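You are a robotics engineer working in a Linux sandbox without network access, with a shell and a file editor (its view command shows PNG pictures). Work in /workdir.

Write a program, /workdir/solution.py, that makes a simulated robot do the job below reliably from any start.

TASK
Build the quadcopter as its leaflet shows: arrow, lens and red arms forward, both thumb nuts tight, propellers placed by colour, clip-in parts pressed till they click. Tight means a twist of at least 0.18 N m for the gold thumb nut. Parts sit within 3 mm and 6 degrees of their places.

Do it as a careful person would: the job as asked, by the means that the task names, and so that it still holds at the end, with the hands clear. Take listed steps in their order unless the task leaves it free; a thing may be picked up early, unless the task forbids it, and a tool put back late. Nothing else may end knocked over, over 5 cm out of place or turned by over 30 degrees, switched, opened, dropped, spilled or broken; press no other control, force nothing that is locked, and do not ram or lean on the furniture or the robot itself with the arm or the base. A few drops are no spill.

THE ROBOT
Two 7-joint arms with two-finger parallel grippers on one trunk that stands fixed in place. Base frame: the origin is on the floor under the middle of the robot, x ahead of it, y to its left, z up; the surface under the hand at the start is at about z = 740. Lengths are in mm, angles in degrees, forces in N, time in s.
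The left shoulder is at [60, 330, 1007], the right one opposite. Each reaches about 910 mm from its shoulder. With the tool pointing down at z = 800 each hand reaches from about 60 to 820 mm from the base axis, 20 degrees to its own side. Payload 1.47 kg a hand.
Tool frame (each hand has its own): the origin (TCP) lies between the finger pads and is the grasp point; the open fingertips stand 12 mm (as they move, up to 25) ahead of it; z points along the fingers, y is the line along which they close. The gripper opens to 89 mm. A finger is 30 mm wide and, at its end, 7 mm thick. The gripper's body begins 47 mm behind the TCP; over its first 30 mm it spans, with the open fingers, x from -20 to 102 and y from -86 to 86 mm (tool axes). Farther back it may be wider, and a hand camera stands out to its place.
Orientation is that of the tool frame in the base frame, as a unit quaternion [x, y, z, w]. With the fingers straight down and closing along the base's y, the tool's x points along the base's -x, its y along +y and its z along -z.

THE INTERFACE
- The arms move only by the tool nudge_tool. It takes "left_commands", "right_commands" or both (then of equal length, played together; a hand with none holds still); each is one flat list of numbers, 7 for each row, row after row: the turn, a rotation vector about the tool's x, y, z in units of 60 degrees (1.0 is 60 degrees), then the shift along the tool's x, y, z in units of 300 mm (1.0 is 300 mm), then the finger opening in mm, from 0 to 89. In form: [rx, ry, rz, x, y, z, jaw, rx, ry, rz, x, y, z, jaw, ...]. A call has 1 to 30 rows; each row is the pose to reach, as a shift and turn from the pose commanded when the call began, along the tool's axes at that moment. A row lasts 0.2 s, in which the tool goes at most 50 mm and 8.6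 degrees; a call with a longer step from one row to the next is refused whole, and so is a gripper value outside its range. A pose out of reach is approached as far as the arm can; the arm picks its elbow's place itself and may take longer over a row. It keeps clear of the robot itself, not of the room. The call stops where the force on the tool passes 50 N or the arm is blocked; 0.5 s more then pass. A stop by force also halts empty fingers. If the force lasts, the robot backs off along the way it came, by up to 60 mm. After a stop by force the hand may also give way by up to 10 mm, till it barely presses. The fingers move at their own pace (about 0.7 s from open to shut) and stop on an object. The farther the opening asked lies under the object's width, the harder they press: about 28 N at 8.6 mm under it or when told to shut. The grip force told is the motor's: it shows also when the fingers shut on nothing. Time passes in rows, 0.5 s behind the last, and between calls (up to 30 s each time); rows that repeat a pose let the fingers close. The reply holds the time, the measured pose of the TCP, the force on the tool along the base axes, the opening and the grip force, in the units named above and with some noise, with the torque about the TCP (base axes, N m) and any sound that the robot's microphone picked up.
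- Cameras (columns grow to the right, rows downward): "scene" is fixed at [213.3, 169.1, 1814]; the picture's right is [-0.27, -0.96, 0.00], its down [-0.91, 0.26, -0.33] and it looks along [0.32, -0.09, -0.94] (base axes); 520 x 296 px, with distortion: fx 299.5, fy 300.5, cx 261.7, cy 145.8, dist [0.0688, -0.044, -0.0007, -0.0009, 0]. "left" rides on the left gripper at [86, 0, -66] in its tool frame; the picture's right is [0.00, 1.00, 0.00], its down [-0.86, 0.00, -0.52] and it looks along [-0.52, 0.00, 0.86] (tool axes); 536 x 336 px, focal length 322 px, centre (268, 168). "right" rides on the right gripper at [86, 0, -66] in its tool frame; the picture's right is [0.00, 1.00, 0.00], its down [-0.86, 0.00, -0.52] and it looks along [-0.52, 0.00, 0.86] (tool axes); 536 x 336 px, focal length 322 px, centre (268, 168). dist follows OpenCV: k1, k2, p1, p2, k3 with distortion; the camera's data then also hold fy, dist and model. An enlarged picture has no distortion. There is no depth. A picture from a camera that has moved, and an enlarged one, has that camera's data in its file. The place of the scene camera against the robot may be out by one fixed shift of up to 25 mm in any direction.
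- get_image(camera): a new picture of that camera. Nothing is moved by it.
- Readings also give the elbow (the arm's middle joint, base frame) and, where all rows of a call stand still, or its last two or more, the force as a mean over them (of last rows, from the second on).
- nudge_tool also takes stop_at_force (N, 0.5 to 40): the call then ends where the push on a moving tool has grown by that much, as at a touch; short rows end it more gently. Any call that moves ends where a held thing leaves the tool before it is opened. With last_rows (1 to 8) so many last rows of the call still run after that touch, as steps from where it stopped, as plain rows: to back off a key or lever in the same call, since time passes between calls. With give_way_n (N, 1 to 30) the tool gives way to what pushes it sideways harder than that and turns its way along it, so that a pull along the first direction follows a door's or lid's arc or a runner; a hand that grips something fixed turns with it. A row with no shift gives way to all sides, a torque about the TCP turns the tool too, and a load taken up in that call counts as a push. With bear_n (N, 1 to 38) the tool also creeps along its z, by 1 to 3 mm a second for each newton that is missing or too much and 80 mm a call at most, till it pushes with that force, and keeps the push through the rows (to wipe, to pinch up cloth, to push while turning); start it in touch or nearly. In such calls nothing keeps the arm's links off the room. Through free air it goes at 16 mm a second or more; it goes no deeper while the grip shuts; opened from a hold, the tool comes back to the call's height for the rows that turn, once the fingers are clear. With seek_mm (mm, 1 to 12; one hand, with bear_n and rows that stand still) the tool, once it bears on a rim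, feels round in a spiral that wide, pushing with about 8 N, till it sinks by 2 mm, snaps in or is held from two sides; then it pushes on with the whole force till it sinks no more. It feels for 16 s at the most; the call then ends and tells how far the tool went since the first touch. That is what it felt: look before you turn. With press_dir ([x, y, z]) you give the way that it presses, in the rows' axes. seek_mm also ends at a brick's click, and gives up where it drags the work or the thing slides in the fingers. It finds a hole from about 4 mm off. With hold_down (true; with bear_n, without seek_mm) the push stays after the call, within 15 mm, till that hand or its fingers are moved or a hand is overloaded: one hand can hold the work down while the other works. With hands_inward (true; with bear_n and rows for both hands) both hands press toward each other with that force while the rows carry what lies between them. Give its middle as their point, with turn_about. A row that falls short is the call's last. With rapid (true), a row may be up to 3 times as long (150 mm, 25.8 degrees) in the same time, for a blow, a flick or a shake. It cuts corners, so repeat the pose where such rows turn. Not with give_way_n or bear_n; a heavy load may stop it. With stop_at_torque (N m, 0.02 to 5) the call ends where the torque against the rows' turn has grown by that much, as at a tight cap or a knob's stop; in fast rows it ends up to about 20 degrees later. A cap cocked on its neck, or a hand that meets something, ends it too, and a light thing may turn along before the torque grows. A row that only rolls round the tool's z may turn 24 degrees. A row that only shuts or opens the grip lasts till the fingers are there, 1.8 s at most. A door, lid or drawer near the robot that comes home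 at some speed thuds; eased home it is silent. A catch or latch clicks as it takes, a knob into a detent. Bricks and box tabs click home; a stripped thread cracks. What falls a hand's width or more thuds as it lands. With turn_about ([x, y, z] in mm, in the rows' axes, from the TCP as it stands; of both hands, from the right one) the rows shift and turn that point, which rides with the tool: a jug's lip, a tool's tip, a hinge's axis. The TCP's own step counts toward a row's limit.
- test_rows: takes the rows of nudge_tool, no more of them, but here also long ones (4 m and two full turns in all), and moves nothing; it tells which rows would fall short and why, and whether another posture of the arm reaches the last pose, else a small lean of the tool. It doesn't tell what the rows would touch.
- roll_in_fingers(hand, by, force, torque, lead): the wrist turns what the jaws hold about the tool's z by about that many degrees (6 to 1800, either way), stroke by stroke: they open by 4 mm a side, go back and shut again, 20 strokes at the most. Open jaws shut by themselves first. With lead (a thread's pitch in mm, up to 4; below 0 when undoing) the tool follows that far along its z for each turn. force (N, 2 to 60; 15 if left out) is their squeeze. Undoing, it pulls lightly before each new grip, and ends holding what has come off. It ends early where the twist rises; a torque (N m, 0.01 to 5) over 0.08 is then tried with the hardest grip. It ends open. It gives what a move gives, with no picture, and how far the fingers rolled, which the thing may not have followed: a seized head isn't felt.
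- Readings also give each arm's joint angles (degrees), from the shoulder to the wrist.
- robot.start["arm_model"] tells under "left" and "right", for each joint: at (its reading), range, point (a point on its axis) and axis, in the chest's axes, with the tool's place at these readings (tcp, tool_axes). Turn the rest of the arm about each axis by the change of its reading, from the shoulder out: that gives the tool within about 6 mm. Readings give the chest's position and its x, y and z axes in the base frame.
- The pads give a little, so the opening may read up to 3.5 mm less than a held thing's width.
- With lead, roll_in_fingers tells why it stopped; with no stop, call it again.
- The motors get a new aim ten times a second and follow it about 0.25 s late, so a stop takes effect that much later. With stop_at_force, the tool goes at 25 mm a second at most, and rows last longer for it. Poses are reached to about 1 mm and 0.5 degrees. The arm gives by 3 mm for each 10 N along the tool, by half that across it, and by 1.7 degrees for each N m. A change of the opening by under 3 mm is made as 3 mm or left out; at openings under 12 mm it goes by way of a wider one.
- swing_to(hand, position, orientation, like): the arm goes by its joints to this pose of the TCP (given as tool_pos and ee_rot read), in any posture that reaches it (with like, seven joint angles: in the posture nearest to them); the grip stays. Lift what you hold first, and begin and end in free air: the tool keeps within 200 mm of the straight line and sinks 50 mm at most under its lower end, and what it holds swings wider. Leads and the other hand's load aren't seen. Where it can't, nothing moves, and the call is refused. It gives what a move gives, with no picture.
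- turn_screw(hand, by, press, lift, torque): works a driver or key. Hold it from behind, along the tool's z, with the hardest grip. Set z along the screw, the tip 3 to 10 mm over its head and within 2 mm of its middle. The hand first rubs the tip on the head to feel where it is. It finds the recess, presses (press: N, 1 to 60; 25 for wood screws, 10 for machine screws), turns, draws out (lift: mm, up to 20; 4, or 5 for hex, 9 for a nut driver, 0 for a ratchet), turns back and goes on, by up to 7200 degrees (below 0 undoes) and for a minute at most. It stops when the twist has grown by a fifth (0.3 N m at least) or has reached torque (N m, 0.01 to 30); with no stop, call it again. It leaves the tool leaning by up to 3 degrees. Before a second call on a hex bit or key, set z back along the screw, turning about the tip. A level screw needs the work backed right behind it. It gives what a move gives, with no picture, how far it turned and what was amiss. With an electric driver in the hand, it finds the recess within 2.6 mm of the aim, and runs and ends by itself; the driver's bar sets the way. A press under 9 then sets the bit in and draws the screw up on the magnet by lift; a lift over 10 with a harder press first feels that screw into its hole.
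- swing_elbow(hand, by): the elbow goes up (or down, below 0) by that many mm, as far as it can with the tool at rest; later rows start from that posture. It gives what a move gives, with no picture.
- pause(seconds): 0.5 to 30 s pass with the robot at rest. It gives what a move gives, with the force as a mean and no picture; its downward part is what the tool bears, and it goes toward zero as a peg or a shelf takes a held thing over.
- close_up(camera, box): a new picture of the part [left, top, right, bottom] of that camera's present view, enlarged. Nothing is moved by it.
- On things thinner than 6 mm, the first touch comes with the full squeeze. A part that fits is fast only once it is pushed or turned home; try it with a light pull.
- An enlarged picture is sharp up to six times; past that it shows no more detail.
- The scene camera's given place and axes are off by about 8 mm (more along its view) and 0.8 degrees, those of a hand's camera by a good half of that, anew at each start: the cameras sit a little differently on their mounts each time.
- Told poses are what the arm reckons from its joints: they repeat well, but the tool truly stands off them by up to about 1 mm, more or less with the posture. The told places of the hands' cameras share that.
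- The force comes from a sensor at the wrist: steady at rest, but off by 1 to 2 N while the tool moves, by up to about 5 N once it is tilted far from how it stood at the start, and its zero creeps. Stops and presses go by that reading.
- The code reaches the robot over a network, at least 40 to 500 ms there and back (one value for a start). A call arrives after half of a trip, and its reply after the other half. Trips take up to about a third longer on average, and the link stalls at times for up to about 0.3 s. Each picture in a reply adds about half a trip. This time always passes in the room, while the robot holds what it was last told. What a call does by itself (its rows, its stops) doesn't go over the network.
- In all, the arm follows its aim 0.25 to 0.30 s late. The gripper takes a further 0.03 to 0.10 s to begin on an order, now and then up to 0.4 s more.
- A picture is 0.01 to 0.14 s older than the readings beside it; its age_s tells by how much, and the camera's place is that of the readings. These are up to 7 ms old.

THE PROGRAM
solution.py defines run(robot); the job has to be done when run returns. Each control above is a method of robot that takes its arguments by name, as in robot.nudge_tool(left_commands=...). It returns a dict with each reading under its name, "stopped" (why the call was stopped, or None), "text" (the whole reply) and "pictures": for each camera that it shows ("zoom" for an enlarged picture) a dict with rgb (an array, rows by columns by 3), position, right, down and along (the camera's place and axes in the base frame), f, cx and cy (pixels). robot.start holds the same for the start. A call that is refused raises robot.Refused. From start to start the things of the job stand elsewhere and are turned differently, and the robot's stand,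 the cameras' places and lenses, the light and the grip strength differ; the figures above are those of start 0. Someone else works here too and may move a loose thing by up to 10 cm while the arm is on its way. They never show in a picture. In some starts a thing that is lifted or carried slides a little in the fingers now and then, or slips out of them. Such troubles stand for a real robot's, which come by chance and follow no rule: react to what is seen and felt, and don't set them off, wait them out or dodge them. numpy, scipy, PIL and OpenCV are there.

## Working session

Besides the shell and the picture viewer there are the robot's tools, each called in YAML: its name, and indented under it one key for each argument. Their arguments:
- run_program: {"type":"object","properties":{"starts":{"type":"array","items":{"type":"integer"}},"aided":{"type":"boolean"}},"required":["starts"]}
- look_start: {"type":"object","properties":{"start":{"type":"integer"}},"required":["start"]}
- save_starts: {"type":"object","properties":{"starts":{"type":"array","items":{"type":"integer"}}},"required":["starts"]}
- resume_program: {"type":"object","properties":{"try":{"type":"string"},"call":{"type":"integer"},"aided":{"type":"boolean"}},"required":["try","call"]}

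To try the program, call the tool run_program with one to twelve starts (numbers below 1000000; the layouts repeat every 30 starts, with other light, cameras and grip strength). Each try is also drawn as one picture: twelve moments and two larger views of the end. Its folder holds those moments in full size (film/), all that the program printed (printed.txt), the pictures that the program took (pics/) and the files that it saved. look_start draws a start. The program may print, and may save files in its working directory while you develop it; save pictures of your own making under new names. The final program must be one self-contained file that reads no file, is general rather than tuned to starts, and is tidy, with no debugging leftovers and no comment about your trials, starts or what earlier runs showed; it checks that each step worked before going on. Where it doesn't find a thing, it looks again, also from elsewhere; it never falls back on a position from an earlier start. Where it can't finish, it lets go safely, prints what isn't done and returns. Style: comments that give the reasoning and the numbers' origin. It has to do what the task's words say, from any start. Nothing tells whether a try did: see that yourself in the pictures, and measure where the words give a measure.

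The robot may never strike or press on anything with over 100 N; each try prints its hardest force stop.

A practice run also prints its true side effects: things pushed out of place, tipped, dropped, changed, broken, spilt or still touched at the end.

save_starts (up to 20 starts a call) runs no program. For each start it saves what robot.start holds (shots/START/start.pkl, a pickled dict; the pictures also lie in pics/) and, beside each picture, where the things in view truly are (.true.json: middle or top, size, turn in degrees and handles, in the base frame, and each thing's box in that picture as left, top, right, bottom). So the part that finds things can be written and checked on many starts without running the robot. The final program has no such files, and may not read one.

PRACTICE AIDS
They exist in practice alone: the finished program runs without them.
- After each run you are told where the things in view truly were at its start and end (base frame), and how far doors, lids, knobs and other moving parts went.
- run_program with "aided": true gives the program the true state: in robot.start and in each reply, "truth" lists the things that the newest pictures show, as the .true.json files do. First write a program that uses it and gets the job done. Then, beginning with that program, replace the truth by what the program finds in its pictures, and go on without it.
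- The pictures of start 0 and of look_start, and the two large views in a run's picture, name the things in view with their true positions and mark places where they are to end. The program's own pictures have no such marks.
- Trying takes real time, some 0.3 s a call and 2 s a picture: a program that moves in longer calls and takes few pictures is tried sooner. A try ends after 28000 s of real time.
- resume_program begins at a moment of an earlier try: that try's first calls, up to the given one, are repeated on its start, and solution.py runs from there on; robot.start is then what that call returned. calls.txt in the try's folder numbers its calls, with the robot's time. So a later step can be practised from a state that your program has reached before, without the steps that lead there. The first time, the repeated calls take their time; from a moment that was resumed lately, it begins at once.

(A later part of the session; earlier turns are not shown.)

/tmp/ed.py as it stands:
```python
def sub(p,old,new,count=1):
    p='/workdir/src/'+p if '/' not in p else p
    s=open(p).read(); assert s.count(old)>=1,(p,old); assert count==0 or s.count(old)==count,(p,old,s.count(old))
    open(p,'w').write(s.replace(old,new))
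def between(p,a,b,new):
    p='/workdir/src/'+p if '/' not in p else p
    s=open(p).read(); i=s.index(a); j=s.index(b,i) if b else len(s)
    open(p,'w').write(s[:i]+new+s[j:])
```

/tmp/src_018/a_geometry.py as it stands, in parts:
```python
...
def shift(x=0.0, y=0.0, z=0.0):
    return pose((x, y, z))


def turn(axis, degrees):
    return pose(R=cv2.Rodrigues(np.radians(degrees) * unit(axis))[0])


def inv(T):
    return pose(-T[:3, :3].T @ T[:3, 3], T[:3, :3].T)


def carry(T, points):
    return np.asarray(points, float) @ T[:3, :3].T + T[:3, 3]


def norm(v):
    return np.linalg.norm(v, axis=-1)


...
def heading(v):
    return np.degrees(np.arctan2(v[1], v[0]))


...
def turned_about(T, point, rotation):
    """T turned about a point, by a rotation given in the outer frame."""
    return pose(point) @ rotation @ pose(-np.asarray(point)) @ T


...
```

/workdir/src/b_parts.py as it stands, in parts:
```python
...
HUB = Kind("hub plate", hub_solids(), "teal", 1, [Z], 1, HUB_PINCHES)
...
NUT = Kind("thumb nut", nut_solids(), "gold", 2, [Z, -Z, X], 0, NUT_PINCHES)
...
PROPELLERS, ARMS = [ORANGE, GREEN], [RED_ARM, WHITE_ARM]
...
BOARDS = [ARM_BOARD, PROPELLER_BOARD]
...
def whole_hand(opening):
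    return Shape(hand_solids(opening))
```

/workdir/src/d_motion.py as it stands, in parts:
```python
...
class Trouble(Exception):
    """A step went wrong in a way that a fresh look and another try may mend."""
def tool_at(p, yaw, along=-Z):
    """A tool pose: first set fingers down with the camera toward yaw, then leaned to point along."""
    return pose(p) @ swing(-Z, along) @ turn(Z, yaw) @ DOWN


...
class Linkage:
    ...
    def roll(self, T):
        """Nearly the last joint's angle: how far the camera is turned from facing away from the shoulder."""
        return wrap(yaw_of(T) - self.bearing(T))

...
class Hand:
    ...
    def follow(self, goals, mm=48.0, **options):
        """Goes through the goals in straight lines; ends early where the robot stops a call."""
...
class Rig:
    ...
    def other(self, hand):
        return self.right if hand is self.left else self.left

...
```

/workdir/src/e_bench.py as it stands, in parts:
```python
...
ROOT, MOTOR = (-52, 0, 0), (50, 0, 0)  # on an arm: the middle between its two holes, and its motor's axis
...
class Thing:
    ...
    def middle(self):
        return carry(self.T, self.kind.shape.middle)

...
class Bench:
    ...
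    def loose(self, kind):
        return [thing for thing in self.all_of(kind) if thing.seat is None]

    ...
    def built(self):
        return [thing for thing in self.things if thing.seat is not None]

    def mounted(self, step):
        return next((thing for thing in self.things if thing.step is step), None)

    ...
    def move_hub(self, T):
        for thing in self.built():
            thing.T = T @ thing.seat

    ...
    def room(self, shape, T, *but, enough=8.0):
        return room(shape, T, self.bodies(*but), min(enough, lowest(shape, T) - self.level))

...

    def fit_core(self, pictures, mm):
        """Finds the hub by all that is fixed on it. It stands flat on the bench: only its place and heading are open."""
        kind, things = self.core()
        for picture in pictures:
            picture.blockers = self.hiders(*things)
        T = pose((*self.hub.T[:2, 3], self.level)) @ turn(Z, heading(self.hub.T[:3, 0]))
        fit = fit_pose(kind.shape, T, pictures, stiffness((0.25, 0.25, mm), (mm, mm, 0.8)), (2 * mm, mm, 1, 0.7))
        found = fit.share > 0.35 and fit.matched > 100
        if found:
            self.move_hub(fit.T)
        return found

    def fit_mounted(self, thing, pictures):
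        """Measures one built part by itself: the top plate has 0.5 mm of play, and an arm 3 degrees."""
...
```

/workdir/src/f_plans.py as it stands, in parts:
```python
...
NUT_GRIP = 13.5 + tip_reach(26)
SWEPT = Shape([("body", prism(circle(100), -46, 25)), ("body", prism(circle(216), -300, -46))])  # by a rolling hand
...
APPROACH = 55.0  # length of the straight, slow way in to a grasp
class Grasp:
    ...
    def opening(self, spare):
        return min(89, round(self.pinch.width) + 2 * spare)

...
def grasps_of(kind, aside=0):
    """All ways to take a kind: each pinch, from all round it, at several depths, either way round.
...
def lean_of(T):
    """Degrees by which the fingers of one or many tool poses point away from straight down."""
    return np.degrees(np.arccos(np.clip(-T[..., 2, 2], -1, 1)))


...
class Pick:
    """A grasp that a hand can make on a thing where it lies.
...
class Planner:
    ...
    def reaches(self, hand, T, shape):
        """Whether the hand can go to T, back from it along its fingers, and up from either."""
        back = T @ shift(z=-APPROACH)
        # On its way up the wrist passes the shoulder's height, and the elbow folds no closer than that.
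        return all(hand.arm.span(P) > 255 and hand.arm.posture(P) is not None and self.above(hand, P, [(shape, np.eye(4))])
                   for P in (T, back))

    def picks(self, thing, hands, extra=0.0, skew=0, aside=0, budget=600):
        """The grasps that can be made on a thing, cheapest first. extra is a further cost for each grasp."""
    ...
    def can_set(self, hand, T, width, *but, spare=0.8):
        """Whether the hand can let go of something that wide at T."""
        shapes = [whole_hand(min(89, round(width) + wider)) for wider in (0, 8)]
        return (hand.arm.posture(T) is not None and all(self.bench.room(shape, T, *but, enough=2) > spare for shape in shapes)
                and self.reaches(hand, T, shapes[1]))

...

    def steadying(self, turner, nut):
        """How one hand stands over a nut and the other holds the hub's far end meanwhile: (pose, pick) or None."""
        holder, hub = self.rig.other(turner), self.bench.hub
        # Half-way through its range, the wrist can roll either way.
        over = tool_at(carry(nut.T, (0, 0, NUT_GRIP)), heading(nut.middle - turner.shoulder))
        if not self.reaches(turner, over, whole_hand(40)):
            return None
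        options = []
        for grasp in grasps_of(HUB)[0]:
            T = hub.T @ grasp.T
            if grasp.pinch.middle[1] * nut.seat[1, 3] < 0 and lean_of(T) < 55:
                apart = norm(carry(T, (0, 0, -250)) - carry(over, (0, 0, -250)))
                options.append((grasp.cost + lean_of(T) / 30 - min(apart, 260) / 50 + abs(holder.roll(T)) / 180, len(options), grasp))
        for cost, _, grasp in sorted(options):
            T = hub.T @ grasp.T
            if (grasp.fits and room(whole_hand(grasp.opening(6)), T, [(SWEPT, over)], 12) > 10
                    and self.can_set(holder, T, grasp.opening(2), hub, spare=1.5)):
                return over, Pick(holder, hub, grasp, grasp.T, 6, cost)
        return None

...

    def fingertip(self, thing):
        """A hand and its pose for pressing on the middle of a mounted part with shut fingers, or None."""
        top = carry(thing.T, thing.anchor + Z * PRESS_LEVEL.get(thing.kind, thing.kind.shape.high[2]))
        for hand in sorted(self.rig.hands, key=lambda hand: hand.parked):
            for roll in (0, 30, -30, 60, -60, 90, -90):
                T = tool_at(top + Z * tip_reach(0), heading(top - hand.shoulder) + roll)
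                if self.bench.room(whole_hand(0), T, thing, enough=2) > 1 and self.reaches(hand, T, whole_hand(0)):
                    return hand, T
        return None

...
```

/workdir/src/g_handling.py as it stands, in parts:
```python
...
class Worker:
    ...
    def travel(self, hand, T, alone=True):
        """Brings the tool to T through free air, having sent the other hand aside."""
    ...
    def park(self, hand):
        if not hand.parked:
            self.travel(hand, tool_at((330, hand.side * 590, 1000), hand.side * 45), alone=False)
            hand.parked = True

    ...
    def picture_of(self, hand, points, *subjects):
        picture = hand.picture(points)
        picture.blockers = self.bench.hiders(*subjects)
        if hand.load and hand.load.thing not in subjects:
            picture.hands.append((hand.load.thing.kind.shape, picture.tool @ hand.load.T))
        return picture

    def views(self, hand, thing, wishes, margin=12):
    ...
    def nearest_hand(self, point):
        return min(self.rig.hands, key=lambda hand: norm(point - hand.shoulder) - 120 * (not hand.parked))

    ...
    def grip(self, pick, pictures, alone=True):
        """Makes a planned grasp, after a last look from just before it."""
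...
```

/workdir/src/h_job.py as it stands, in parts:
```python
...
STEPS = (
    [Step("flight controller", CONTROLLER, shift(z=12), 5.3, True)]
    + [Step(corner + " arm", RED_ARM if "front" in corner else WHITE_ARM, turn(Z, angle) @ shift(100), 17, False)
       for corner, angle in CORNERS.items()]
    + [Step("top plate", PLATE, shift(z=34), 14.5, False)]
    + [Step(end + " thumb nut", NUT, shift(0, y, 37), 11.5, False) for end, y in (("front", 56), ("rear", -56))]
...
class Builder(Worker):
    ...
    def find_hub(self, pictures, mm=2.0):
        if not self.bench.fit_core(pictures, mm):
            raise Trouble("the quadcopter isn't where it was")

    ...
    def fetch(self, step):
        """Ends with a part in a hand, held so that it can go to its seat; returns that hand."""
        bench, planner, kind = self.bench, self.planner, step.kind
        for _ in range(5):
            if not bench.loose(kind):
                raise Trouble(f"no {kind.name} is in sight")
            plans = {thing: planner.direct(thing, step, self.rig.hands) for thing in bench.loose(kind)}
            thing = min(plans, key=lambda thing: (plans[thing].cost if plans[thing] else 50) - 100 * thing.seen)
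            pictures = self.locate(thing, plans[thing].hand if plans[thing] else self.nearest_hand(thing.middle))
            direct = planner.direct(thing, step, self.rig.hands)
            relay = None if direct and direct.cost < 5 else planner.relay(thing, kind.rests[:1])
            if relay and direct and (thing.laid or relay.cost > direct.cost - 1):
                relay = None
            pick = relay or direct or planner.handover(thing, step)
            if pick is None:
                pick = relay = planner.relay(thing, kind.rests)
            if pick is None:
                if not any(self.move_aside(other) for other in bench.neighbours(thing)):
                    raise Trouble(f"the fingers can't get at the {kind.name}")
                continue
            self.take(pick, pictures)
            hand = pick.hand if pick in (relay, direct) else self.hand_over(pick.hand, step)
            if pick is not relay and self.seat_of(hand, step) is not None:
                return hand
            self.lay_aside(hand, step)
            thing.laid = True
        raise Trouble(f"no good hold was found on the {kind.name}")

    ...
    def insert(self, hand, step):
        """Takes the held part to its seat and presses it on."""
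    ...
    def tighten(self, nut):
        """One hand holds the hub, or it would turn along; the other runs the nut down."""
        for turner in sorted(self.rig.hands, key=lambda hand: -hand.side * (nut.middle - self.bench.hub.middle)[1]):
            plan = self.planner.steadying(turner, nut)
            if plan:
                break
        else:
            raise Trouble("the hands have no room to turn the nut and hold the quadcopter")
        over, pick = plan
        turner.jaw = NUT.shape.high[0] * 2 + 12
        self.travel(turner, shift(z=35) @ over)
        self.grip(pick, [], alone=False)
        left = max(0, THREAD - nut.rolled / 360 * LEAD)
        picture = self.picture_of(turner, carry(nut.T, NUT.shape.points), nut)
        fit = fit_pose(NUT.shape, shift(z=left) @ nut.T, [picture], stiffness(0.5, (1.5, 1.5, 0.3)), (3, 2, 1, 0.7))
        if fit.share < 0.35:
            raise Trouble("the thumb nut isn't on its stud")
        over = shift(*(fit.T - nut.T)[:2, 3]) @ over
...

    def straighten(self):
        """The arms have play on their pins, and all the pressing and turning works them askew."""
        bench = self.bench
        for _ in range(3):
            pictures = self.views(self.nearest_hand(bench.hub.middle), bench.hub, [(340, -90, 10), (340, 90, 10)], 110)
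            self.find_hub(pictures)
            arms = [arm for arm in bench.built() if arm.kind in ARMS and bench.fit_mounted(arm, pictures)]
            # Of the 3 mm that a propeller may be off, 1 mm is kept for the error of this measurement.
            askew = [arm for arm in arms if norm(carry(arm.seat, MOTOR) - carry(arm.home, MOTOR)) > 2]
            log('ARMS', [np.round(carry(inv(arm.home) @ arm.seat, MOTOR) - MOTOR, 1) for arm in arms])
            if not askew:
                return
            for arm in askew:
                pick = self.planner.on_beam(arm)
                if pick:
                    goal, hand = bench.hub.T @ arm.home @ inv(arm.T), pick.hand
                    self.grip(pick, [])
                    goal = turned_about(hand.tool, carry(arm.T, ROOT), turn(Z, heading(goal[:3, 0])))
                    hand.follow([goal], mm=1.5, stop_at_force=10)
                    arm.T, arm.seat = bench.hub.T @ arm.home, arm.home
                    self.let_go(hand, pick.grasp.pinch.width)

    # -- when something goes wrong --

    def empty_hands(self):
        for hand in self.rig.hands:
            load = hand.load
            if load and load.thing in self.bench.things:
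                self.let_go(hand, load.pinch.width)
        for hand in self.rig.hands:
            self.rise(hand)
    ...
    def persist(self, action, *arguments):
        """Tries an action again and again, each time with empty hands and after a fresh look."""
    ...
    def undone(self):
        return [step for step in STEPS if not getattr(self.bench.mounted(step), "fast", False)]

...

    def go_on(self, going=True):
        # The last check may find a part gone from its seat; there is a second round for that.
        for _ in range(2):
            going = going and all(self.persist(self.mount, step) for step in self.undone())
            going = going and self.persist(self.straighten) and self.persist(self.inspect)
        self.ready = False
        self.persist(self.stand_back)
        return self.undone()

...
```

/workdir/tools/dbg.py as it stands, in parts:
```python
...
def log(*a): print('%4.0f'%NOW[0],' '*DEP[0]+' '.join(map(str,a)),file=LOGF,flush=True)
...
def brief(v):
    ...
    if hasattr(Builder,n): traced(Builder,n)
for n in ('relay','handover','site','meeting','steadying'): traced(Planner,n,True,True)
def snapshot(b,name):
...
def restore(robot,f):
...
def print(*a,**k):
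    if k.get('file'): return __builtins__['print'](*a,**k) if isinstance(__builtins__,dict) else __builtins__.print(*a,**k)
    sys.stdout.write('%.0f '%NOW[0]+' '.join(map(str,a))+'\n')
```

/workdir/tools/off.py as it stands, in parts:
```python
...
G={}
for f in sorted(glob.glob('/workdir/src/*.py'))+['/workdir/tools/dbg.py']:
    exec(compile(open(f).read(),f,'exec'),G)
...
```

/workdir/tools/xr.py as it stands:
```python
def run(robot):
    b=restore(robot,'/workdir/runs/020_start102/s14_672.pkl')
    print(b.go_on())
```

resume_program:
  try: "020_start102"
  call: 672
  aided: true

```text
start 102: the program ran to its end; ended at 1591 s after 128 calls; force stops 0; side effects: none; picture: runs/024_start102/film.png
truly, at the start (base frame, mm): quadcopter hub plate middle [512.0, 114.0, 764.0], turned -83.0 degrees; red motor arm middle [581.0, 388.0, 779.0], turned 144.0 degrees; red motor arm middle [679.0, 402.0, 779.0], turned 98.0 degrees; white motor arm middle [512.0, 265.0, 766.0], turned -15.0 degrees; white motor arm middle [735.0, 409.0, 779.0], turned 98.0 degrees; top plate middle [892.0, 425.0, 758.0], turned 77.0 degrees; orange push-on propeller middle [401.0, -200.0, 748.0], turned 31.0 degrees; green push-on propeller middle [561.0, -258.0, 761.0], turned -10.0 degrees; orange push-on propeller middle [610.0, -266.0, 761.0], turned -10.0 degrees; green push-on propeller middle [512.0, -249.0, 761.0], turned -10.0 degrees; flight controller middle [700.0, 103.0, 748.0], turned -107.0 degrees; gold thumb nut middle [701.0, -205.0, 759.0], turned 141.0 degrees; gold thumb nut middle [666.0, -339.0, 759.0], turned -89.0 degrees; clip-in battery middle [836.0, -234.0, 753.0], turned -33.0 degrees; nose camera middle [659.0,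 -279.0, 763.0], turned -28.0 degrees; gps mast middle [933.0, -295.0, 762.0], turned -84.0 degrees
truly, at the end (base frame, mm): quadcopter hub plate middle [418.0, 15.0, 764.0], turned -172.0 degrees; red motor arm middle [359.0, -62.0, 771.0], turned -126.0 degrees; red motor arm middle [496.0, -41.0, 771.0], turned -36.0 degrees; white motor arm middle [477.0, 95.0, 771.0], turned 52.0 degrees; white motor arm middle [339.0, 75.0, 771.0], turned 143.0 degrees; top plate middle [418.0, 18.0, 780.0], turned 8.0 degrees; orange push-on propeller middle [509.0, 136.0, 799.0], turned 54.0 degrees; green push-on propeller middle [538.0, -71.0, 799.0], turned -37.0 degrees; orange push-on propeller middle [329.0, -104.0, 799.0], turned -127.0 degrees; green push-on propeller middle [298.0, 107.0, 799.0], turned -37.0 degrees; flight controller middle [417.0, 17.0, 759.0], turned -172.0 degrees; gold thumb nut middle [409.0, 73.0, 787.0], turned 165.0 degrees; gold thumb nut middle [426.0, -38.0, 787.0], turned -124.0 degrees; clip-in battery middle [418.0, 18.0, 789.0], turned 8.0 degrees; nose camera middle [431.0, -77.0, 766.0], turned -172.0 degrees; gps mast middle [405.0, 103.0, 794.0], turned 95.0 degrees
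1591 []
```

```bash
cd /workdir; sed -n '/straighten/,$p' runs/024_start102/log.txt | grep -vE 'fit (red|white) arm \[[0-9]+, ' | sed 's/  */ /g' | cut -c1-230
```

```text
1410 straighten() #701
1418 fit quad [6, 7] 0.60/1303 d[ 0.8 0.5 -0. ] r[-0.2 0.2 -0.5] ERR[0 0 -1|1|0]
1418 ARMS [array([0.3, 0.6, 0.7]), array([-0.2, 0.8, 0.2]), array([-0.1, -5. , -0.8]), array([ 0. , -5.4, -0. ])]
1418 grip(Pick(right w18 mid[16. 0. 27.] lean0 inpart0 roll-2 spare8 cost0.4), [0]) #705
1424 fit white arm [8] 0.75/201 d[ 0.1 -0.1 0. ] r[-0. -0.1 -0.1] ERR[1 1 -1|0|0]
1433 grip(Pick(left w18 mid[16. 0. 27.] lean0 inpart0 roll-8 spare8 cost0.2), [0]) #713
1442 fit white arm [9] 0.69/198 d[-0.1 2.7 -0.2] r[-0.5 -0.1 1.5] ERR[0 1 -1|0|1]
1460 fit quad [10, 11] 0.62/1340 d[ 0.7 -0.1 0.2] r[-0.1 -0.1 1.7] ERR[0 0 0|0|0]
1460 ARMS [array([0.3, 1.1, 0.8]), array([-1.5, 1.1, 0.5]), array([-0.6, -4. , -0. ]), array([-0.3, 0.1, -0.5])]
1460 grip(Pick(right w18 mid[16. 0. 27.] lean0 inpart0 roll0 spare8 cost0.4), [0]) #728
1469 fit white arm [12] 0.73/199 d[ 1. -0.5 -0.2] r[ 0.2 0.2 -0.1] ERR[1 1 -1|0|0]
1488 fit quad [13, 14] 0.57/1209 d[-1.5 0.7 0.3] r[-0.1 0.2 1.6] ERR[0 1 0|0|0]
1488 ARMS [array([0. , 0.9, 1.5]), array([-0.9, 1. , 0.7]), array([-0.2, -4. , 0. ]), array([ 0.1, -0.4, -0.3])]
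1488 grip(Pick(right w18 mid[16. 0. 27.] lean0 inpart0 roll2 spare8 cost0.4), [0]) #742
1493 fit white arm [15] 0.75/206 d[ 0.7 -0.1 -0.2] r[ 0. 0. -0.1] ERR[1 1 0|0|0]
1502 straighten() #750
1512 fit quad [16, 17] 0.55/1187 d[0.2 0.1 0.5] r[-0.1 0.1 1.4] ERR[0 1 0|0|0]
1512 ARMS [array([-0.2, 0.8, 2. ]), array([-0.7, 0.8, 0.9]), array([-0.1, -3.5, -0.2]), array([-0.2, -0.4, -0.3])]
1512 grip(Pick(right w18 mid[16. 0. 27.] lean7 inpart8 roll9 spare8 cost0.2), [0]) #755
1517 fit red arm [18] 0.75/226 d[-0.1 0. -0.4] r[-0. -0.1 0. ] ERR[1 2 0|0|1]
1525 grip(Pick(right w18 mid[16. 0. 27.] lean0 inpart0 roll3 spare8 cost0.4), [0]) #763
1530 fit white arm [19] 0.76/208 d[ 0.4 -0.4 -0.1] r[ 0.1 -0. -0.3] ERR[0 2 0|0|0]
1548 fit quad [20, 21] 0.58/1251 d[ 0.2 0.2 -0.3] r[-0. 0.1 0.7] ERR[0 0 -1|0|0]
1548 ARMS [array([0.1, 0.6, 0.6]), array([-0.5, 0.5, 1. ]), array([ 0.2, -3.5, -0.5]), array([ 0.3, -0.6, -0.2])]
1548 grip(Pick(right w18 mid[16. 0. 27.] lean0 inpart0 roll4 spare8 cost0.4), [0]) #777
1554 fit white arm [22] 0.72/196 d[-0.2 0.1 0. ] r[ 0. -0.1 -0. ] ERR[1 1 -1|0|0]
1573 fit quad [23, 24] 0.55/1179 d[ 0.2 -0.2 -0. ] r[-0.1 0.1 1.4] ERR[1 1 -1|0|0]
1573 ARMS [array([-0.1, 0.8, 1.2]), array([-0.4, 0.6, 1.2]), array([ 0.1, -3.1, -0.2]), array([ 0.1, -0.5, -0.1])]
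1573 grip(Pick(right w18 mid[16. 0. 27.] lean0 inpart0 roll5 spare8 cost0.4), [0]) #790
1578 fit white arm [25] 0.74/203 d[0.1 0.1 0.1] r[ 0. -0. -0.1] ERR[1 1 -1|0|0]
1587 empty_hands() #798
```

```bash
cd /workdir && for n in 102 125 138; do sed -n '/mount(front thumb/,/mount(battery/p' runs/020_start$n/log.txt | grep -E 'mount|tighten|fit (thumb|quad|hub)|steadying' | sed 's/  */ /g' | awk '/tighten/{p=1} /mount/{p=0; print; next} p' | cut -c1-170; grep -m2 -A3 'mount(battery' runs/020_start$n/log.txt | grep -m1 fit | cut -c1-50; done; grep -A4 'tighten' runs/020_start102/log.txt | grep -c . ; grep -E 'roll_in' runs/020_start102/log.txt | sed 's/  */ /g'| cut -c1-330 | tail -3
```

```text
 422 mount(front thumb nut) #253
 460 tighten(thumb nut@[420.8 -36.9 776.2] y75 t0) #278
 460 steadying(right, thumb nut@[420.8 -36.9 776.2] y75 t0) -> ([420.8 -36.8 814.4] y39 t180, Pick(left w38 mid[ 0. -84. 10.3] lean23 inpart23 roll109 spare6 cost-1.2)) 
 469 fit hub plate [77] 0.58/139 d[0.1 0.6 0.2] r[-0. -0.1 0. ] ERR[0 1 0|0|0]
 474 fit thumb nut [78] 0.72/76 d[-0.1 -0.1 0. ] r[-0. -0. -0.] ERR[0 0 -1|-1|0]
 646 mount(rear thumb nut) #296
 686 tighten(thumb nut@[418.8 74.5 775.6] y61 t0) #325
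 686 steadying(left, thumb nut@[418.8 74.5 775.6] y61 t0) -> ([418.9 74.4 813.8] y-35 t180, Pick(right w38 mid[ 0. 86. 10.3] lean23 inpart22 roll-113 spare6 cost-1.2)) 
 698 fit hub plate [85] 0.60/224 d[ 0.5 -0.3 0.4] r[-0.1 -0.1 -0.3] ERR[0 1 -1|0|0]
 702 fit thumb nut [86] 0.72/75 d[-0.2 1.3 0. ] r[-0.1 -0. 0. ] ERR[-1 1 -1|-38|0]
 872 mount(battery) #344
 884   fit battery [87, 88] 0.72/418 d[-1.9  0.2  
 455 mount(front thumb nut) #274
 496 tighten(thumb nut@[400.3 157.3 777.2] y-150 t0) #301
 496 steadying(left, thumb nut@[400.3 157.3 777.2] y-150 t0) -> ([400.3 157.2 815.4] y-27 t180, Pick(right w38 mid[ 0. -84. 10.3] lean23 inpart23 roll-126 spare6 cost-1.1
 507 fit hub plate [79] 0.60/145 d[0.3 0.5 0. ] r[-0.1 0. 0.1] ERR[-2 0 0|0|0]
 511 fit thumb nut [80] 0.71/76 d[ 0.4 1.2 -0. ] r[-0.1 0. -0. ] ERR[-1 0 0|31|0]
 678 mount(rear thumb nut) #320
 717 tighten(thumb nut@[399.4 45.8 777.3] y-105 t0) #349
 717 steadying(right, thumb nut@[399.4 45.8 777.3] y-105 t0) -> ([399.3 45.9 815.5] y48 t180, Pick(left w38 mid[ 0. 86. 10.3] lean23 inpart22 roll96 spare6 cost-1.3)) 
 724 fit hub plate [87] 0.70/251 d[ 1.3 -1.1 0.3] r[-0.2 0. -0.4] ERR[0 -1 1|0|0]
 729 fit thumb nut [88] 0.73/77 d[-0.4 -0.5 0. ] r[ 0. -0. -0.] ERR[-1 0 1|7|0]
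 897 mount(battery) #367
 902   fit battery [89, 90] 0.68/400 d[ 0.7 -0.9 -
 443 mount(front thumb nut) #270
 482 tighten(thumb nut@[404.9 14.4 776.8] y105 t0) #297
 482 steadying(left, thumb nut@[404.9 14.4 776.8] y105 t0) -> ([405. 14.3 815. ] y-42 t180, Pick(right w38 mid[ 0. -84. 10.3] lean23 inpart23 roll-90 spare6 cost-1.3)) 
 494 fit hub plate [81] 0.61/149 d[ 0.3 0. -0.2] r[0.1 0.1 0.1] ERR[1 2 0|0|0]
 499 fit thumb nut [82] 0.73/76 d[0.1 0.1 0. ] r[-0. 0. 0.] ERR[0 1 -1|7|0]
 666 mount(rear thumb nut) #316
 703 tighten(thumb nut@[433.6 -92.4 776.5] y90 t0) #344
 703 steadying(right, thumb nut@[433.6 -92.4 776.5] y90 t0) -> ([433.6 -92.3 814.7] y32 t180, Pick(left w38 mid[ 0. 86. 10.3] lean23 inpart22 roll136 spare6 cost-1.0)) 
 711 fit hub plate [89] 0.62/231 d[-0.1 -0.7 0.3] r[-0. -0.1 0.2] ERR[0 1 0|0|0]
 715 fit thumb nut [90] 0.73/79 d[-0.1 -0. 0. ] r[-0. 0. -0.] ERR[1 1 0|39|0]
 883 mount(battery) #362
 890   fit battery [91, 92] 0.76/450 d[ 0.4 -1.  -
11
 767 #336 roll_in_fingers fingers rolled: 1060.0 | strokes: 7 F [-1.1 -0.3 -0.5] open 38.8
 827 #337 roll_in_fingers fingers rolled: 900.0 | strokes: 6 F [-1.6 -0.3 -0.4] open 39.2
 862 #338 roll_in_fingers fingers rolled: 263.0 | strokes: 4 | stopped: the twist at the wrist rose to the torque asked for F [-1.5 0. -0.5] open 36.4
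```

```bash
cd /workdir && python3 - <<'E'
import sys; sys.path.insert(0,'tools')
from ed import *
f='f_plans.py'
between(f,'    def steadying(','    def fingertip','''    def steadying(self, thing, worker, shape, at):
        """A pick on the hub's end that is far from a built part, clear of the hand that works there; or None."""
        holder, hub, options = self.rig.other(worker), self.bench.hub, []
        for grasp in grasps_of(HUB)[0]:
            T = hub.T @ grasp.T
            if grasp.pinch.middle[1] * thing.seat[1, 3] < 0 and lean_of(T) < 62:
                apart = norm(carry(T, (0, 0, -250)) - carry(at, (0, 0, -250)))
                options.append((grasp.cost + lean_of(T) / 30 - min(apart, 260) / 50 + abs(holder.roll(T)) / 180, len(options), grasp))
        for cost, _, grasp in sorted(options):
            T = hub.T @ grasp.T
            if (grasp.fits and room(whole_hand(grasp.opening(6)), T, [(shape, at)], 12) > 10
                    and all(self.can_set(holder, T @ shift(z=-back), grasp.opening(2), hub, spare=1.5) for back in (0, 25))):
                return Pick(holder, hub, grasp, grasp.T, 6, cost)
        return None

    def by_side(self, thing):
        """Both hands; first the one on whose side of the hub a built part is."""
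        return sorted(self.rig.hands, key=lambda hand: -hand.side * (thing.middle - self.bench.hub.middle)[1])

    def on_nut(self, nut):
        """A hand, its pose over a nut, and the other hand's hold on the hub."""
        for hand in self.by_side(nut):
            # Half-way through its range, the wrist can roll either way.
            over = tool_at(carry(nut.T, (0, 0, NUT_GRIP)), heading(nut.middle - hand.shoulder))
            hold = self.reaches(hand, over, whole_hand(40)) and self.steadying(nut, hand, SWEPT, over)
            if hold:
                return hand, over, hold
        raise Trouble("the hands have no room to turn the nut and hold the quadcopter")

    def on_beam(self, arm):
        """A pick on a mounted arm's beam and the other hand's hold on the hub; either may be None."""
        grasps, local, _ = grasps_of(arm.kind)
        beam = np.array([grasp.pinch.width == 18 for grasp in grasps]) & (lean_of(local) < 25)
        # Best is a grasp far from the root, with the camera facing the hub.
        pick = next(self.picks(arm, self.by_side(arm)[:1], np.where(beam, -local[:, 0, 3] / 20 - local[:, 0, 0], np.inf)), None)
        return pick, pick and self.steadying(arm, pick.hand, whole_hand(40), arm.T @ pick.T)

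''')
f='h_job.py'
between(f,'        for turner in sorted(self.rig.hands, key=lambda hand: -hand.side','        turner.jaw = NUT','''        turner, over, pick = self.planner.on_nut(nut)
''')
between(f,'    def straighten(','    # -- when something goes wrong','''    def turn_back(self, arm):
        """Turns a mounted arm to the middle of its play. The plate may clamp it, so the hub is held."""
        bench = self.bench
        pick, hold = self.planner.on_beam(arm)
        if pick is None:
            return
        hand, hand.jaw = pick.hand, pick.grasp.opening(pick.spare)
        self.travel(hand, arm.T @ pick.T @ shift(z=-APPROACH))
        if hold:
            self.grip(hold, [], alone=False)
        self.grip(pick, [], alone=False)
        # Both of the robot's arms give, so the angle is measured anew after each turn.
        for _ in range(4):
            arm.T = hand.tool @ hand.load.T
            angle = heading((inv(arm.T) @ bench.hub.T @ arm.home)[:3, 0])
            log('ANGLE', angle, hand.force)
            if not 0.5 < abs(angle) < 6:
                break
            hand.follow([turned_about(hand.tool, carry(arm.T, ROOT), turn(Z, angle))], mm=1.5, stop_at_force=12)
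            if not bench.fit_core([self.picture_of(hand, None)], 2):
                break
        arm.T, arm.seat = bench.hub.T @ arm.home, arm.home
        self.empty_hands()
        self.park(self.rig.other(hand))

    def straighten(self):
        """The arms have play on their pins, and turning the nuts works them askew."""
        bench = self.bench
        for _ in range(3):
            pictures = self.views(self.nearest_hand(bench.hub.middle), bench.hub, [(340, -90, 10), (340, 90, 10)], 110)
            self.find_hub(pictures)
            arms = [arm for arm in bench.built() if arm.kind in ARMS and bench.fit_mounted(arm, pictures)]
            # Of the 3 mm that a propeller may be off, 0.8 mm is kept for the error of this measurement.
            askew = [arm for arm in arms if abs(carry(inv(arm.home) @ arm.seat, MOTOR)[1]) > 2.2]
            log('ARMS', [np.round(carry(inv(arm.home) @ arm.seat, MOTOR) - MOTOR, 1) for arm in arms])
            if not askew:
                return
            for arm in askew:
                self.turn_back(arm)

''')
sub(f,'hand, hand.jaw = pick.hand, pick.grasp.opening(pick.spare)','hand = pick.hand\n        hand.jaw = pick.grasp.opening(pick.spare)')
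sub(f,'''            going = going and self.persist(self.straighten) and self.persist(self.inspect)
''','''            if going and not self.straight:
                self.straight = self.persist(self.straighten)
            going = going and self.persist(self.inspect)
''')
between(f,'    def go_on(','        self.ready = False','''    def go_on(self, going=True):
        # The last check may find a part gone from its seat; there is a second round for that.
        for first in (True, False):
            going = going and all(self.persist(self.mount, step) for step in self.undone())
            if going and first:
                self.persist(self.straighten)
            going = going and self.persist(self.inspect)
''')
sub('tools/dbg.py',"'meeting','steadying'","'meeting','on_nut','on_beam'")
E
cat > /tmp/a.py <<'E'
import sys; sys.path.insert(0,'/workdir/tools')
from sim import *
for n in ('020_start102/s14_672','020_start125/s11_515'):
    b=restore(None,'/workdir/runs/%s.pkl'%n)
    for st in STEPS:
        if not b.bench.mounted(st):
            t=b.bench.loose(st.kind)[0]; t.step=st; t.home=t.seat=st.seats[0]
    H=b.bench.hub.T
    for x,y,yaw in ((400,0,0),(420,100,15),(420,-100,165),(380,40,-15),(440,-40,180)):
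        b.bench.move_hub(shift(x,y,H[2,3])@turn(Z,yaw)); b.bench.things=b.bench.built(); o=[]
        for a in b.bench.things:
            if a.kind in ARMS:
                p,h=b.planner.on_beam(a); o.append('%s cam%d hold%s'%(p and p.hand.name[0],p.T[0,0].round() if p else 9,h and round(lean_of(h.T))))
        print(x,y,yaw,o)
    break
E
python3 /tmp/a.py; python3 tools/build.py tools/dbg.py tools/xr.py
```

```text
400 0 0 ['l cam1 hold38', 'l cam-1 hold38', 'r cam-1 hold15', 'r cam1 hold15']
420 100 15 ['l cam1 hold38', 'l cam-1 hold38', 'r cam1 hold8', 'r cam1 hold15']
420 -100 165 ['r cam-1 hold38', 'r cam1 hold38', 'l cam1 hold15', 'l cam1 hold15']
380 40 -15 ['l cam1 holdNone', 'l cam1 holdNone', 'r cam1 hold15', 'r cam1 hold15']
440 -40 180 ['r cam1 hold38', 'r cam1 hold38', 'l cam1 hold15', 'l cam-1 hold22']
2469 lines
```

resume_program:
  try: "020_start102"
  call: 672
  aided: true

```text
start 102: the program ran to its end; ended at 1586 s after 131 calls; force stops 0; side effects: none; picture: runs/025_start102/film.png
truly, at the start (base frame, mm): quadcopter hub plate middle [512.0, 114.0, 764.0], turned -83.0 degrees; red motor arm middle [581.0, 388.0, 779.0], turned 144.0 degrees; red motor arm middle [679.0, 402.0, 779.0], turned 98.0 degrees; white motor arm middle [512.0, 265.0, 766.0], turned -15.0 degrees; white motor arm middle [735.0, 409.0, 779.0], turned 98.0 degrees; top plate middle [892.0, 425.0, 758.0], turned 77.0 degrees; orange push-on propeller middle [401.0, -200.0, 748.0], turned 31.0 degrees; green push-on propeller middle [561.0, -258.0, 761.0], turned -10.0 degrees; orange push-on propeller middle [610.0, -266.0, 761.0], turned -10.0 degrees; green push-on propeller middle [512.0, -249.0, 761.0], turned -10.0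 degrees; flight controller middle [700.0, 103.0, 748.0], turned -107.0 degrees; gold thumb nut middle [701.0, -205.0, 759.0], turned 141.0 degrees; gold thumb nut middle [666.0, -339.0, 759.0], turned -89.0 degrees; clip-in battery middle [836.0, -234.0, 753.0], turned -33.0 degrees; nose camera middle [659.0, -279.0, 763.0], turned -28.0 degrees; gps mast middle [933.0, -295.0, 762.0], turned -84.0 degrees
truly, at the end (base frame, mm): quadcopter hub plate middle [413.0, 16.0, 764.0], turned -178.0 degrees; red motor arm middle [346.0, -53.0, 771.0], turned -133.0 degrees; red motor arm middle [484.0, -48.0, 771.0], turned -43.0 degrees; white motor arm middle [482.0, 89.0, 771.0], turned 45.0 degrees; white motor arm middle [342.0, 86.0, 771.0], turned 136.0 degrees; top plate middle [414.0, 19.0, 780.0], turned 2.0 degrees; orange push-on propeller middle [518.0, 126.0, 799.0], turned 47.0 degrees; green push-on propeller middle [523.0, -83.0, 799.0], turned -44.0 degrees; orange push-on propeller middle [311.0, -91.0, 799.0], turned -134.0 degrees; green push-on propeller middle [305.0, 122.0, 799.0], turned -43.0 degrees; flight controller middle [413.0, 19.0, 759.0], turned -178.0 degrees; gold thumb nut middle [412.0, 75.0, 787.0], turned 158.0 degrees; gold thumb nut middle [415.0, -37.0, 787.0], turned -131.0 degrees; clip-in battery middle [414.0, 19.0, 789.0], turned 1.0 degrees; nose camera middle [416.0, -76.0, 766.0], turned -178.0 degrees; gps mast middle [411.0, 106.0, 794.0], turned 88.0 degrees
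1586 []
```

```bash
cd /workdir; sed -n '/straighten/,$p' runs/025_start102/log.txt | grep -vE 'fit (red|white) arm \[[0-9]+, ' | sed 's/  */ /g' | cut -c1-190
```

```text
1410 straighten() #701
1418 fit quad [6, 7] 0.57/1234 d[1.1 0.5 0.2] r[-0.1 0.2 -0.6] ERR[0 0 0|0|0]
1418 ARMS [array([0.2, 0.9, 0.5]), array([-0.8, 0.9, 0.2]), array([-0.1, -4.9, -0.6]), array([-0.1, -5.9, -0. ])]
1418 on_beam(white arm@[489.2 88.2 739.4] y43 t0) -> (Pick(left w18 mid[16. 0. 27.] lean0 inpart0 roll70 spare8 cost-0.5), Pick(right w38 mid[ 0. 86. 10.3] lean15 inpart15 roll62 spare6 cost
1428 grip(Pick(right w38 mid[ 0. 86. 10.3] lean15 inpart15 roll62 spare6 cost-1.6), [0]) #708
1432 fit hub plate [8] 0.74/104 d[0.4 0.8 0.3] r[ 0. 0.1 -0.2] ERR[0 -1 0|0|0]
1436 grip(Pick(left w18 mid[16. 0. 27.] lean0 inpart0 roll70 spare8 cost-0.5), [0]) #713
1439 fit white arm [9] 0.79/215 d[ 0.6 1.3 -0.3] r[-0.2 -0.1 0.2] ERR[0 1 -1|1|0]
1444 ANGLE 2.4089416748087897 [-1. -0.3 -0.4]
1445 fit quad [10] 0.73/63 d[ 0.5 -1.6 -0. ] r[0. 0. 1.4] ERR[0 1 -1|1|0]
1445 empty_hands() #721
1458 on_beam(white arm@[348. 90.5 739.5] y132 t0) -> (Pick(left w18 mid[ 0. 0. 27.] lean15 inpart15 roll170 spare8 cost0.2), Pick(right w38 mid[ 0. 86. 10.3] lean8 inpart8 roll58 spare6 cost
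1462 grip(Pick(right w38 mid[ 0. 86. 10.3] lean8 inpart8 roll58 spare6 cost-2.1), [0]) #730
1467 fit hub plate [11] 0.83/76 d[ 0.2 -0.1 0. ] r[-0. 0.1 0.1] ERR[1 -1 0|-1|0]
1473 grip(Pick(left w18 mid[ 0. 0. 27.] lean15 inpart15 roll170 spare8 cost0.2), [0]) #735
1476 fit white arm [12] 0.79/191 d[ 0.8 0. -0.7] r[-0.1 0.1 0.4] ERR[0 1 -1|0|0]
1480 ANGLE 2.8310595833245933 [-1.8 0.1 0.1]
1482 fit quad [13] 0.71/143 d[ 0.6 -1.7 -0.3] r[ 0.2 -0.1 0.1] ERR[0 1 -1|-1|0]
1482 ANGLE 0.2733373387829511 [-1.2 0.1 0. ]
1482 empty_hands() #743
1506 fit quad [14, 15] 0.56/1210 d[0.7 0.4 0.5] r[-0.1 -0.1 0.2] ERR[-1 1 0|0|0]
1506 ARMS [array([0.2, 1. , 0.7]), array([-1.6, 1. , 0.5]), array([-0.8, -3.2, 0. ]), array([-0.2, -0.4, -0.5])]
1506 on_beam(white arm@[485.9 89.2 739.7] y44 t0) -> (Pick(left w18 mid[16. 0. 27.] lean0 inpart0 roll71 spare8 cost-0.5), Pick(right w38 mid[ 0. 86. 10.3] lean15 inpart15 roll62 spare6 cost
1510 grip(Pick(right w38 mid[ 0. 86. 10.3] lean15 inpart15 roll62 spare6 cost-1.6), [0]) #756
1513 fit hub plate [16] 0.75/118 d[-0.3 -0.9 -0.1] r[-0. 0.2 0.1] ERR[0 2 0|0|0]
1518 grip(Pick(left w18 mid[16. 0. 27.] lean0 inpart0 roll71 spare8 cost-0.5), [0]) #761
1522 fit white arm [17] 0.77/206 d[ 0.6 -0.9 -0.4] r[ 0.2 -0.1 -0.2] ERR[1 1 -1|1|0]
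1526 ANGLE 2.240155368382687 [-1.1 0.5 -0.2]
1527 fit quad [18] 0.77/68 d[ 0.2 -0.1 0. ] r[0. 0. 0.9] ERR[1 1 -1|1|0]
1527 empty_hands() #769
1548 fit quad [19, 20] 0.58/1254 d[1.6 0.6 0.4] r[-0.2 -0.1 0.3] ERR[-1 0 0|0|0]
1548 ARMS [array([0.3, 1.2, 0.9]), array([-1.5, 1. , 1. ]), array([-0.8, -2.7, 0.1]), array([-0.3, -0.4, -0.5])]
1548 on_beam(white arm@[483.9 90.2 739.8] y44 t0) -> (Pick(left w18 mid[16. 0. 27.] lean0 inpart0 roll72 spare8 cost-0.5), Pick(right w38 mid[ 0. 86. 10.3] lean15 inpart15 roll63 spare6 cost
1553 grip(Pick(right w38 mid[ 0. 86. 10.3] lean15 inpart15 roll63 spare6 cost-1.6), [0]) #782
1558 fit hub plate [21] 0.68/110 d[-0.4 -0.9 -0.1] r[0. 0. 0.1] ERR[0 1 0|0|0]
1562 grip(Pick(left w18 mid[16. 0. 27.] lean0 inpart0 roll72 spare8 cost-0.5), [0]) #787
1565 fit white arm [22] 0.79/212 d[ 0.4 -0.3 -0.3] r[ 0.1 -0.1 0. ] ERR[0 2 -1|1|0]
1570 ANGLE 1.355661321295561 [-1.1 0.7 0.1]
1571 fit quad [23] 0.78/69 d[0.3 0.8 0.1] r[-0. 0. 1.] ERR[0 1 0|0|0]
1571 empty_hands() #795
1583 empty_hands() #802
```

```bash
cd /workdir && python3 - <<'E'
import sys; sys.path.insert(0,'tools')
from ed import *
sub('e_bench.py','def fit_core(self, pictures, mm):','def fit_core(self, pictures, mm, least=100):')
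sub('e_bench.py','fit.matched > 100','fit.matched > least')
sub('h_job.py','bench.fit_core([self.picture_of(hand, None)], 2):\n                break','bench.fit_core([self.picture_of(hand, None)], 2, least=40):\n                break')
E
cat > /tmp/a.py <<'E'
import sys; sys.path.insert(0,'/workdir/tools')
from o2 import *
b=restore(None,glob.glob('/workdir/runs/017_start69/s_hub*')[0])
for t in b.bench.things:
    if t.kind in PROPELLERS+BOARDS: print(brief(t))
E
python3 /tmp/a.py; python3 tools/truth.py 9 | grep -E 'propeller' | cut -c1-110; python3 tools/sim.py runs/017_start69/s_hub* runs/020_start1{25,38}/s_hub* runs/021_start134/s_hub*; python3 tools/build.py tools/dbg.py
```

```text
arm board@[644.8 429.7 739.4] y-0 t0
propeller board@[ 645.2 -175.3  739.4] y0 t0
orange propeller@[ 505.4 -174.2  753.5] y90 t1
orange propeller@[ 656.  -174.1  765.2] y-90 t174
green propeller@[ 592.7 -118.   747.1] y91 t1
green propeller@[ 555.4 -174.2  754.4] y90 t1
  green push-on propeller    [594.0, -119.0, 755.0] yaw -179.0 tilt 0 [748.0, 763.0] [18.0, 152.0, 15.0] {}
  green push-on propeller    [557.0, -175.0, 761.0] yaw 0.0 tilt 0 [754.0, 769.0] [18.0, 152.0, 15.0] {}
  orange push-on propeller   [507.0, -175.0, 761.0] yaw 0.0 tilt 0 [754.0, 769.0] [18.0, 152.0, 15.0] {}
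  orange push-on propeller   [657.0, -175.0, 761.0] yaw 0.0 tilt 0 [754.0, 769.0] [18.0, 152.0, 15.0] {}
ok start69 830s cpu14 : came put plat put cont arm arm arm arm plat nut nut batt mast put GPS mast(l w44 l68 c3.3) came prop prop HANDOVER prop prop
ok start125 858s cpu20 : prop put plat put cont arm arm arm arm top plate(l w41 l39 c4.0) put plat nut nut batt mast put GPS mast(r w44 l68 c3.2) came put came prop prop prop prop
ok start138 879s cpu13 : plat put cont arm arm arm arm top plate(l w75 l25 c5.7) put plat nut nut batt GPS mast(r w8 l46 c4.2) put GPS mast(r w44 l68 c3.3) nose camera(r w26 l58 c6.2 sk24) !reach right st335 roll-129 put_down<put_down<lay_aside<fetch !reach right st335 roll-129 set_jaw<let_go<put_down<put_down put came prop prop prop prop HANDOVER
ok start134 804s cpu10 : plat put cont arm arm arm arm top plate(l w75 l34 c7.2 sp5) put plat nut nut batt mast put GPS mast(r w44 l68 c3.4) came prop prop prop prop
2464 lines
```

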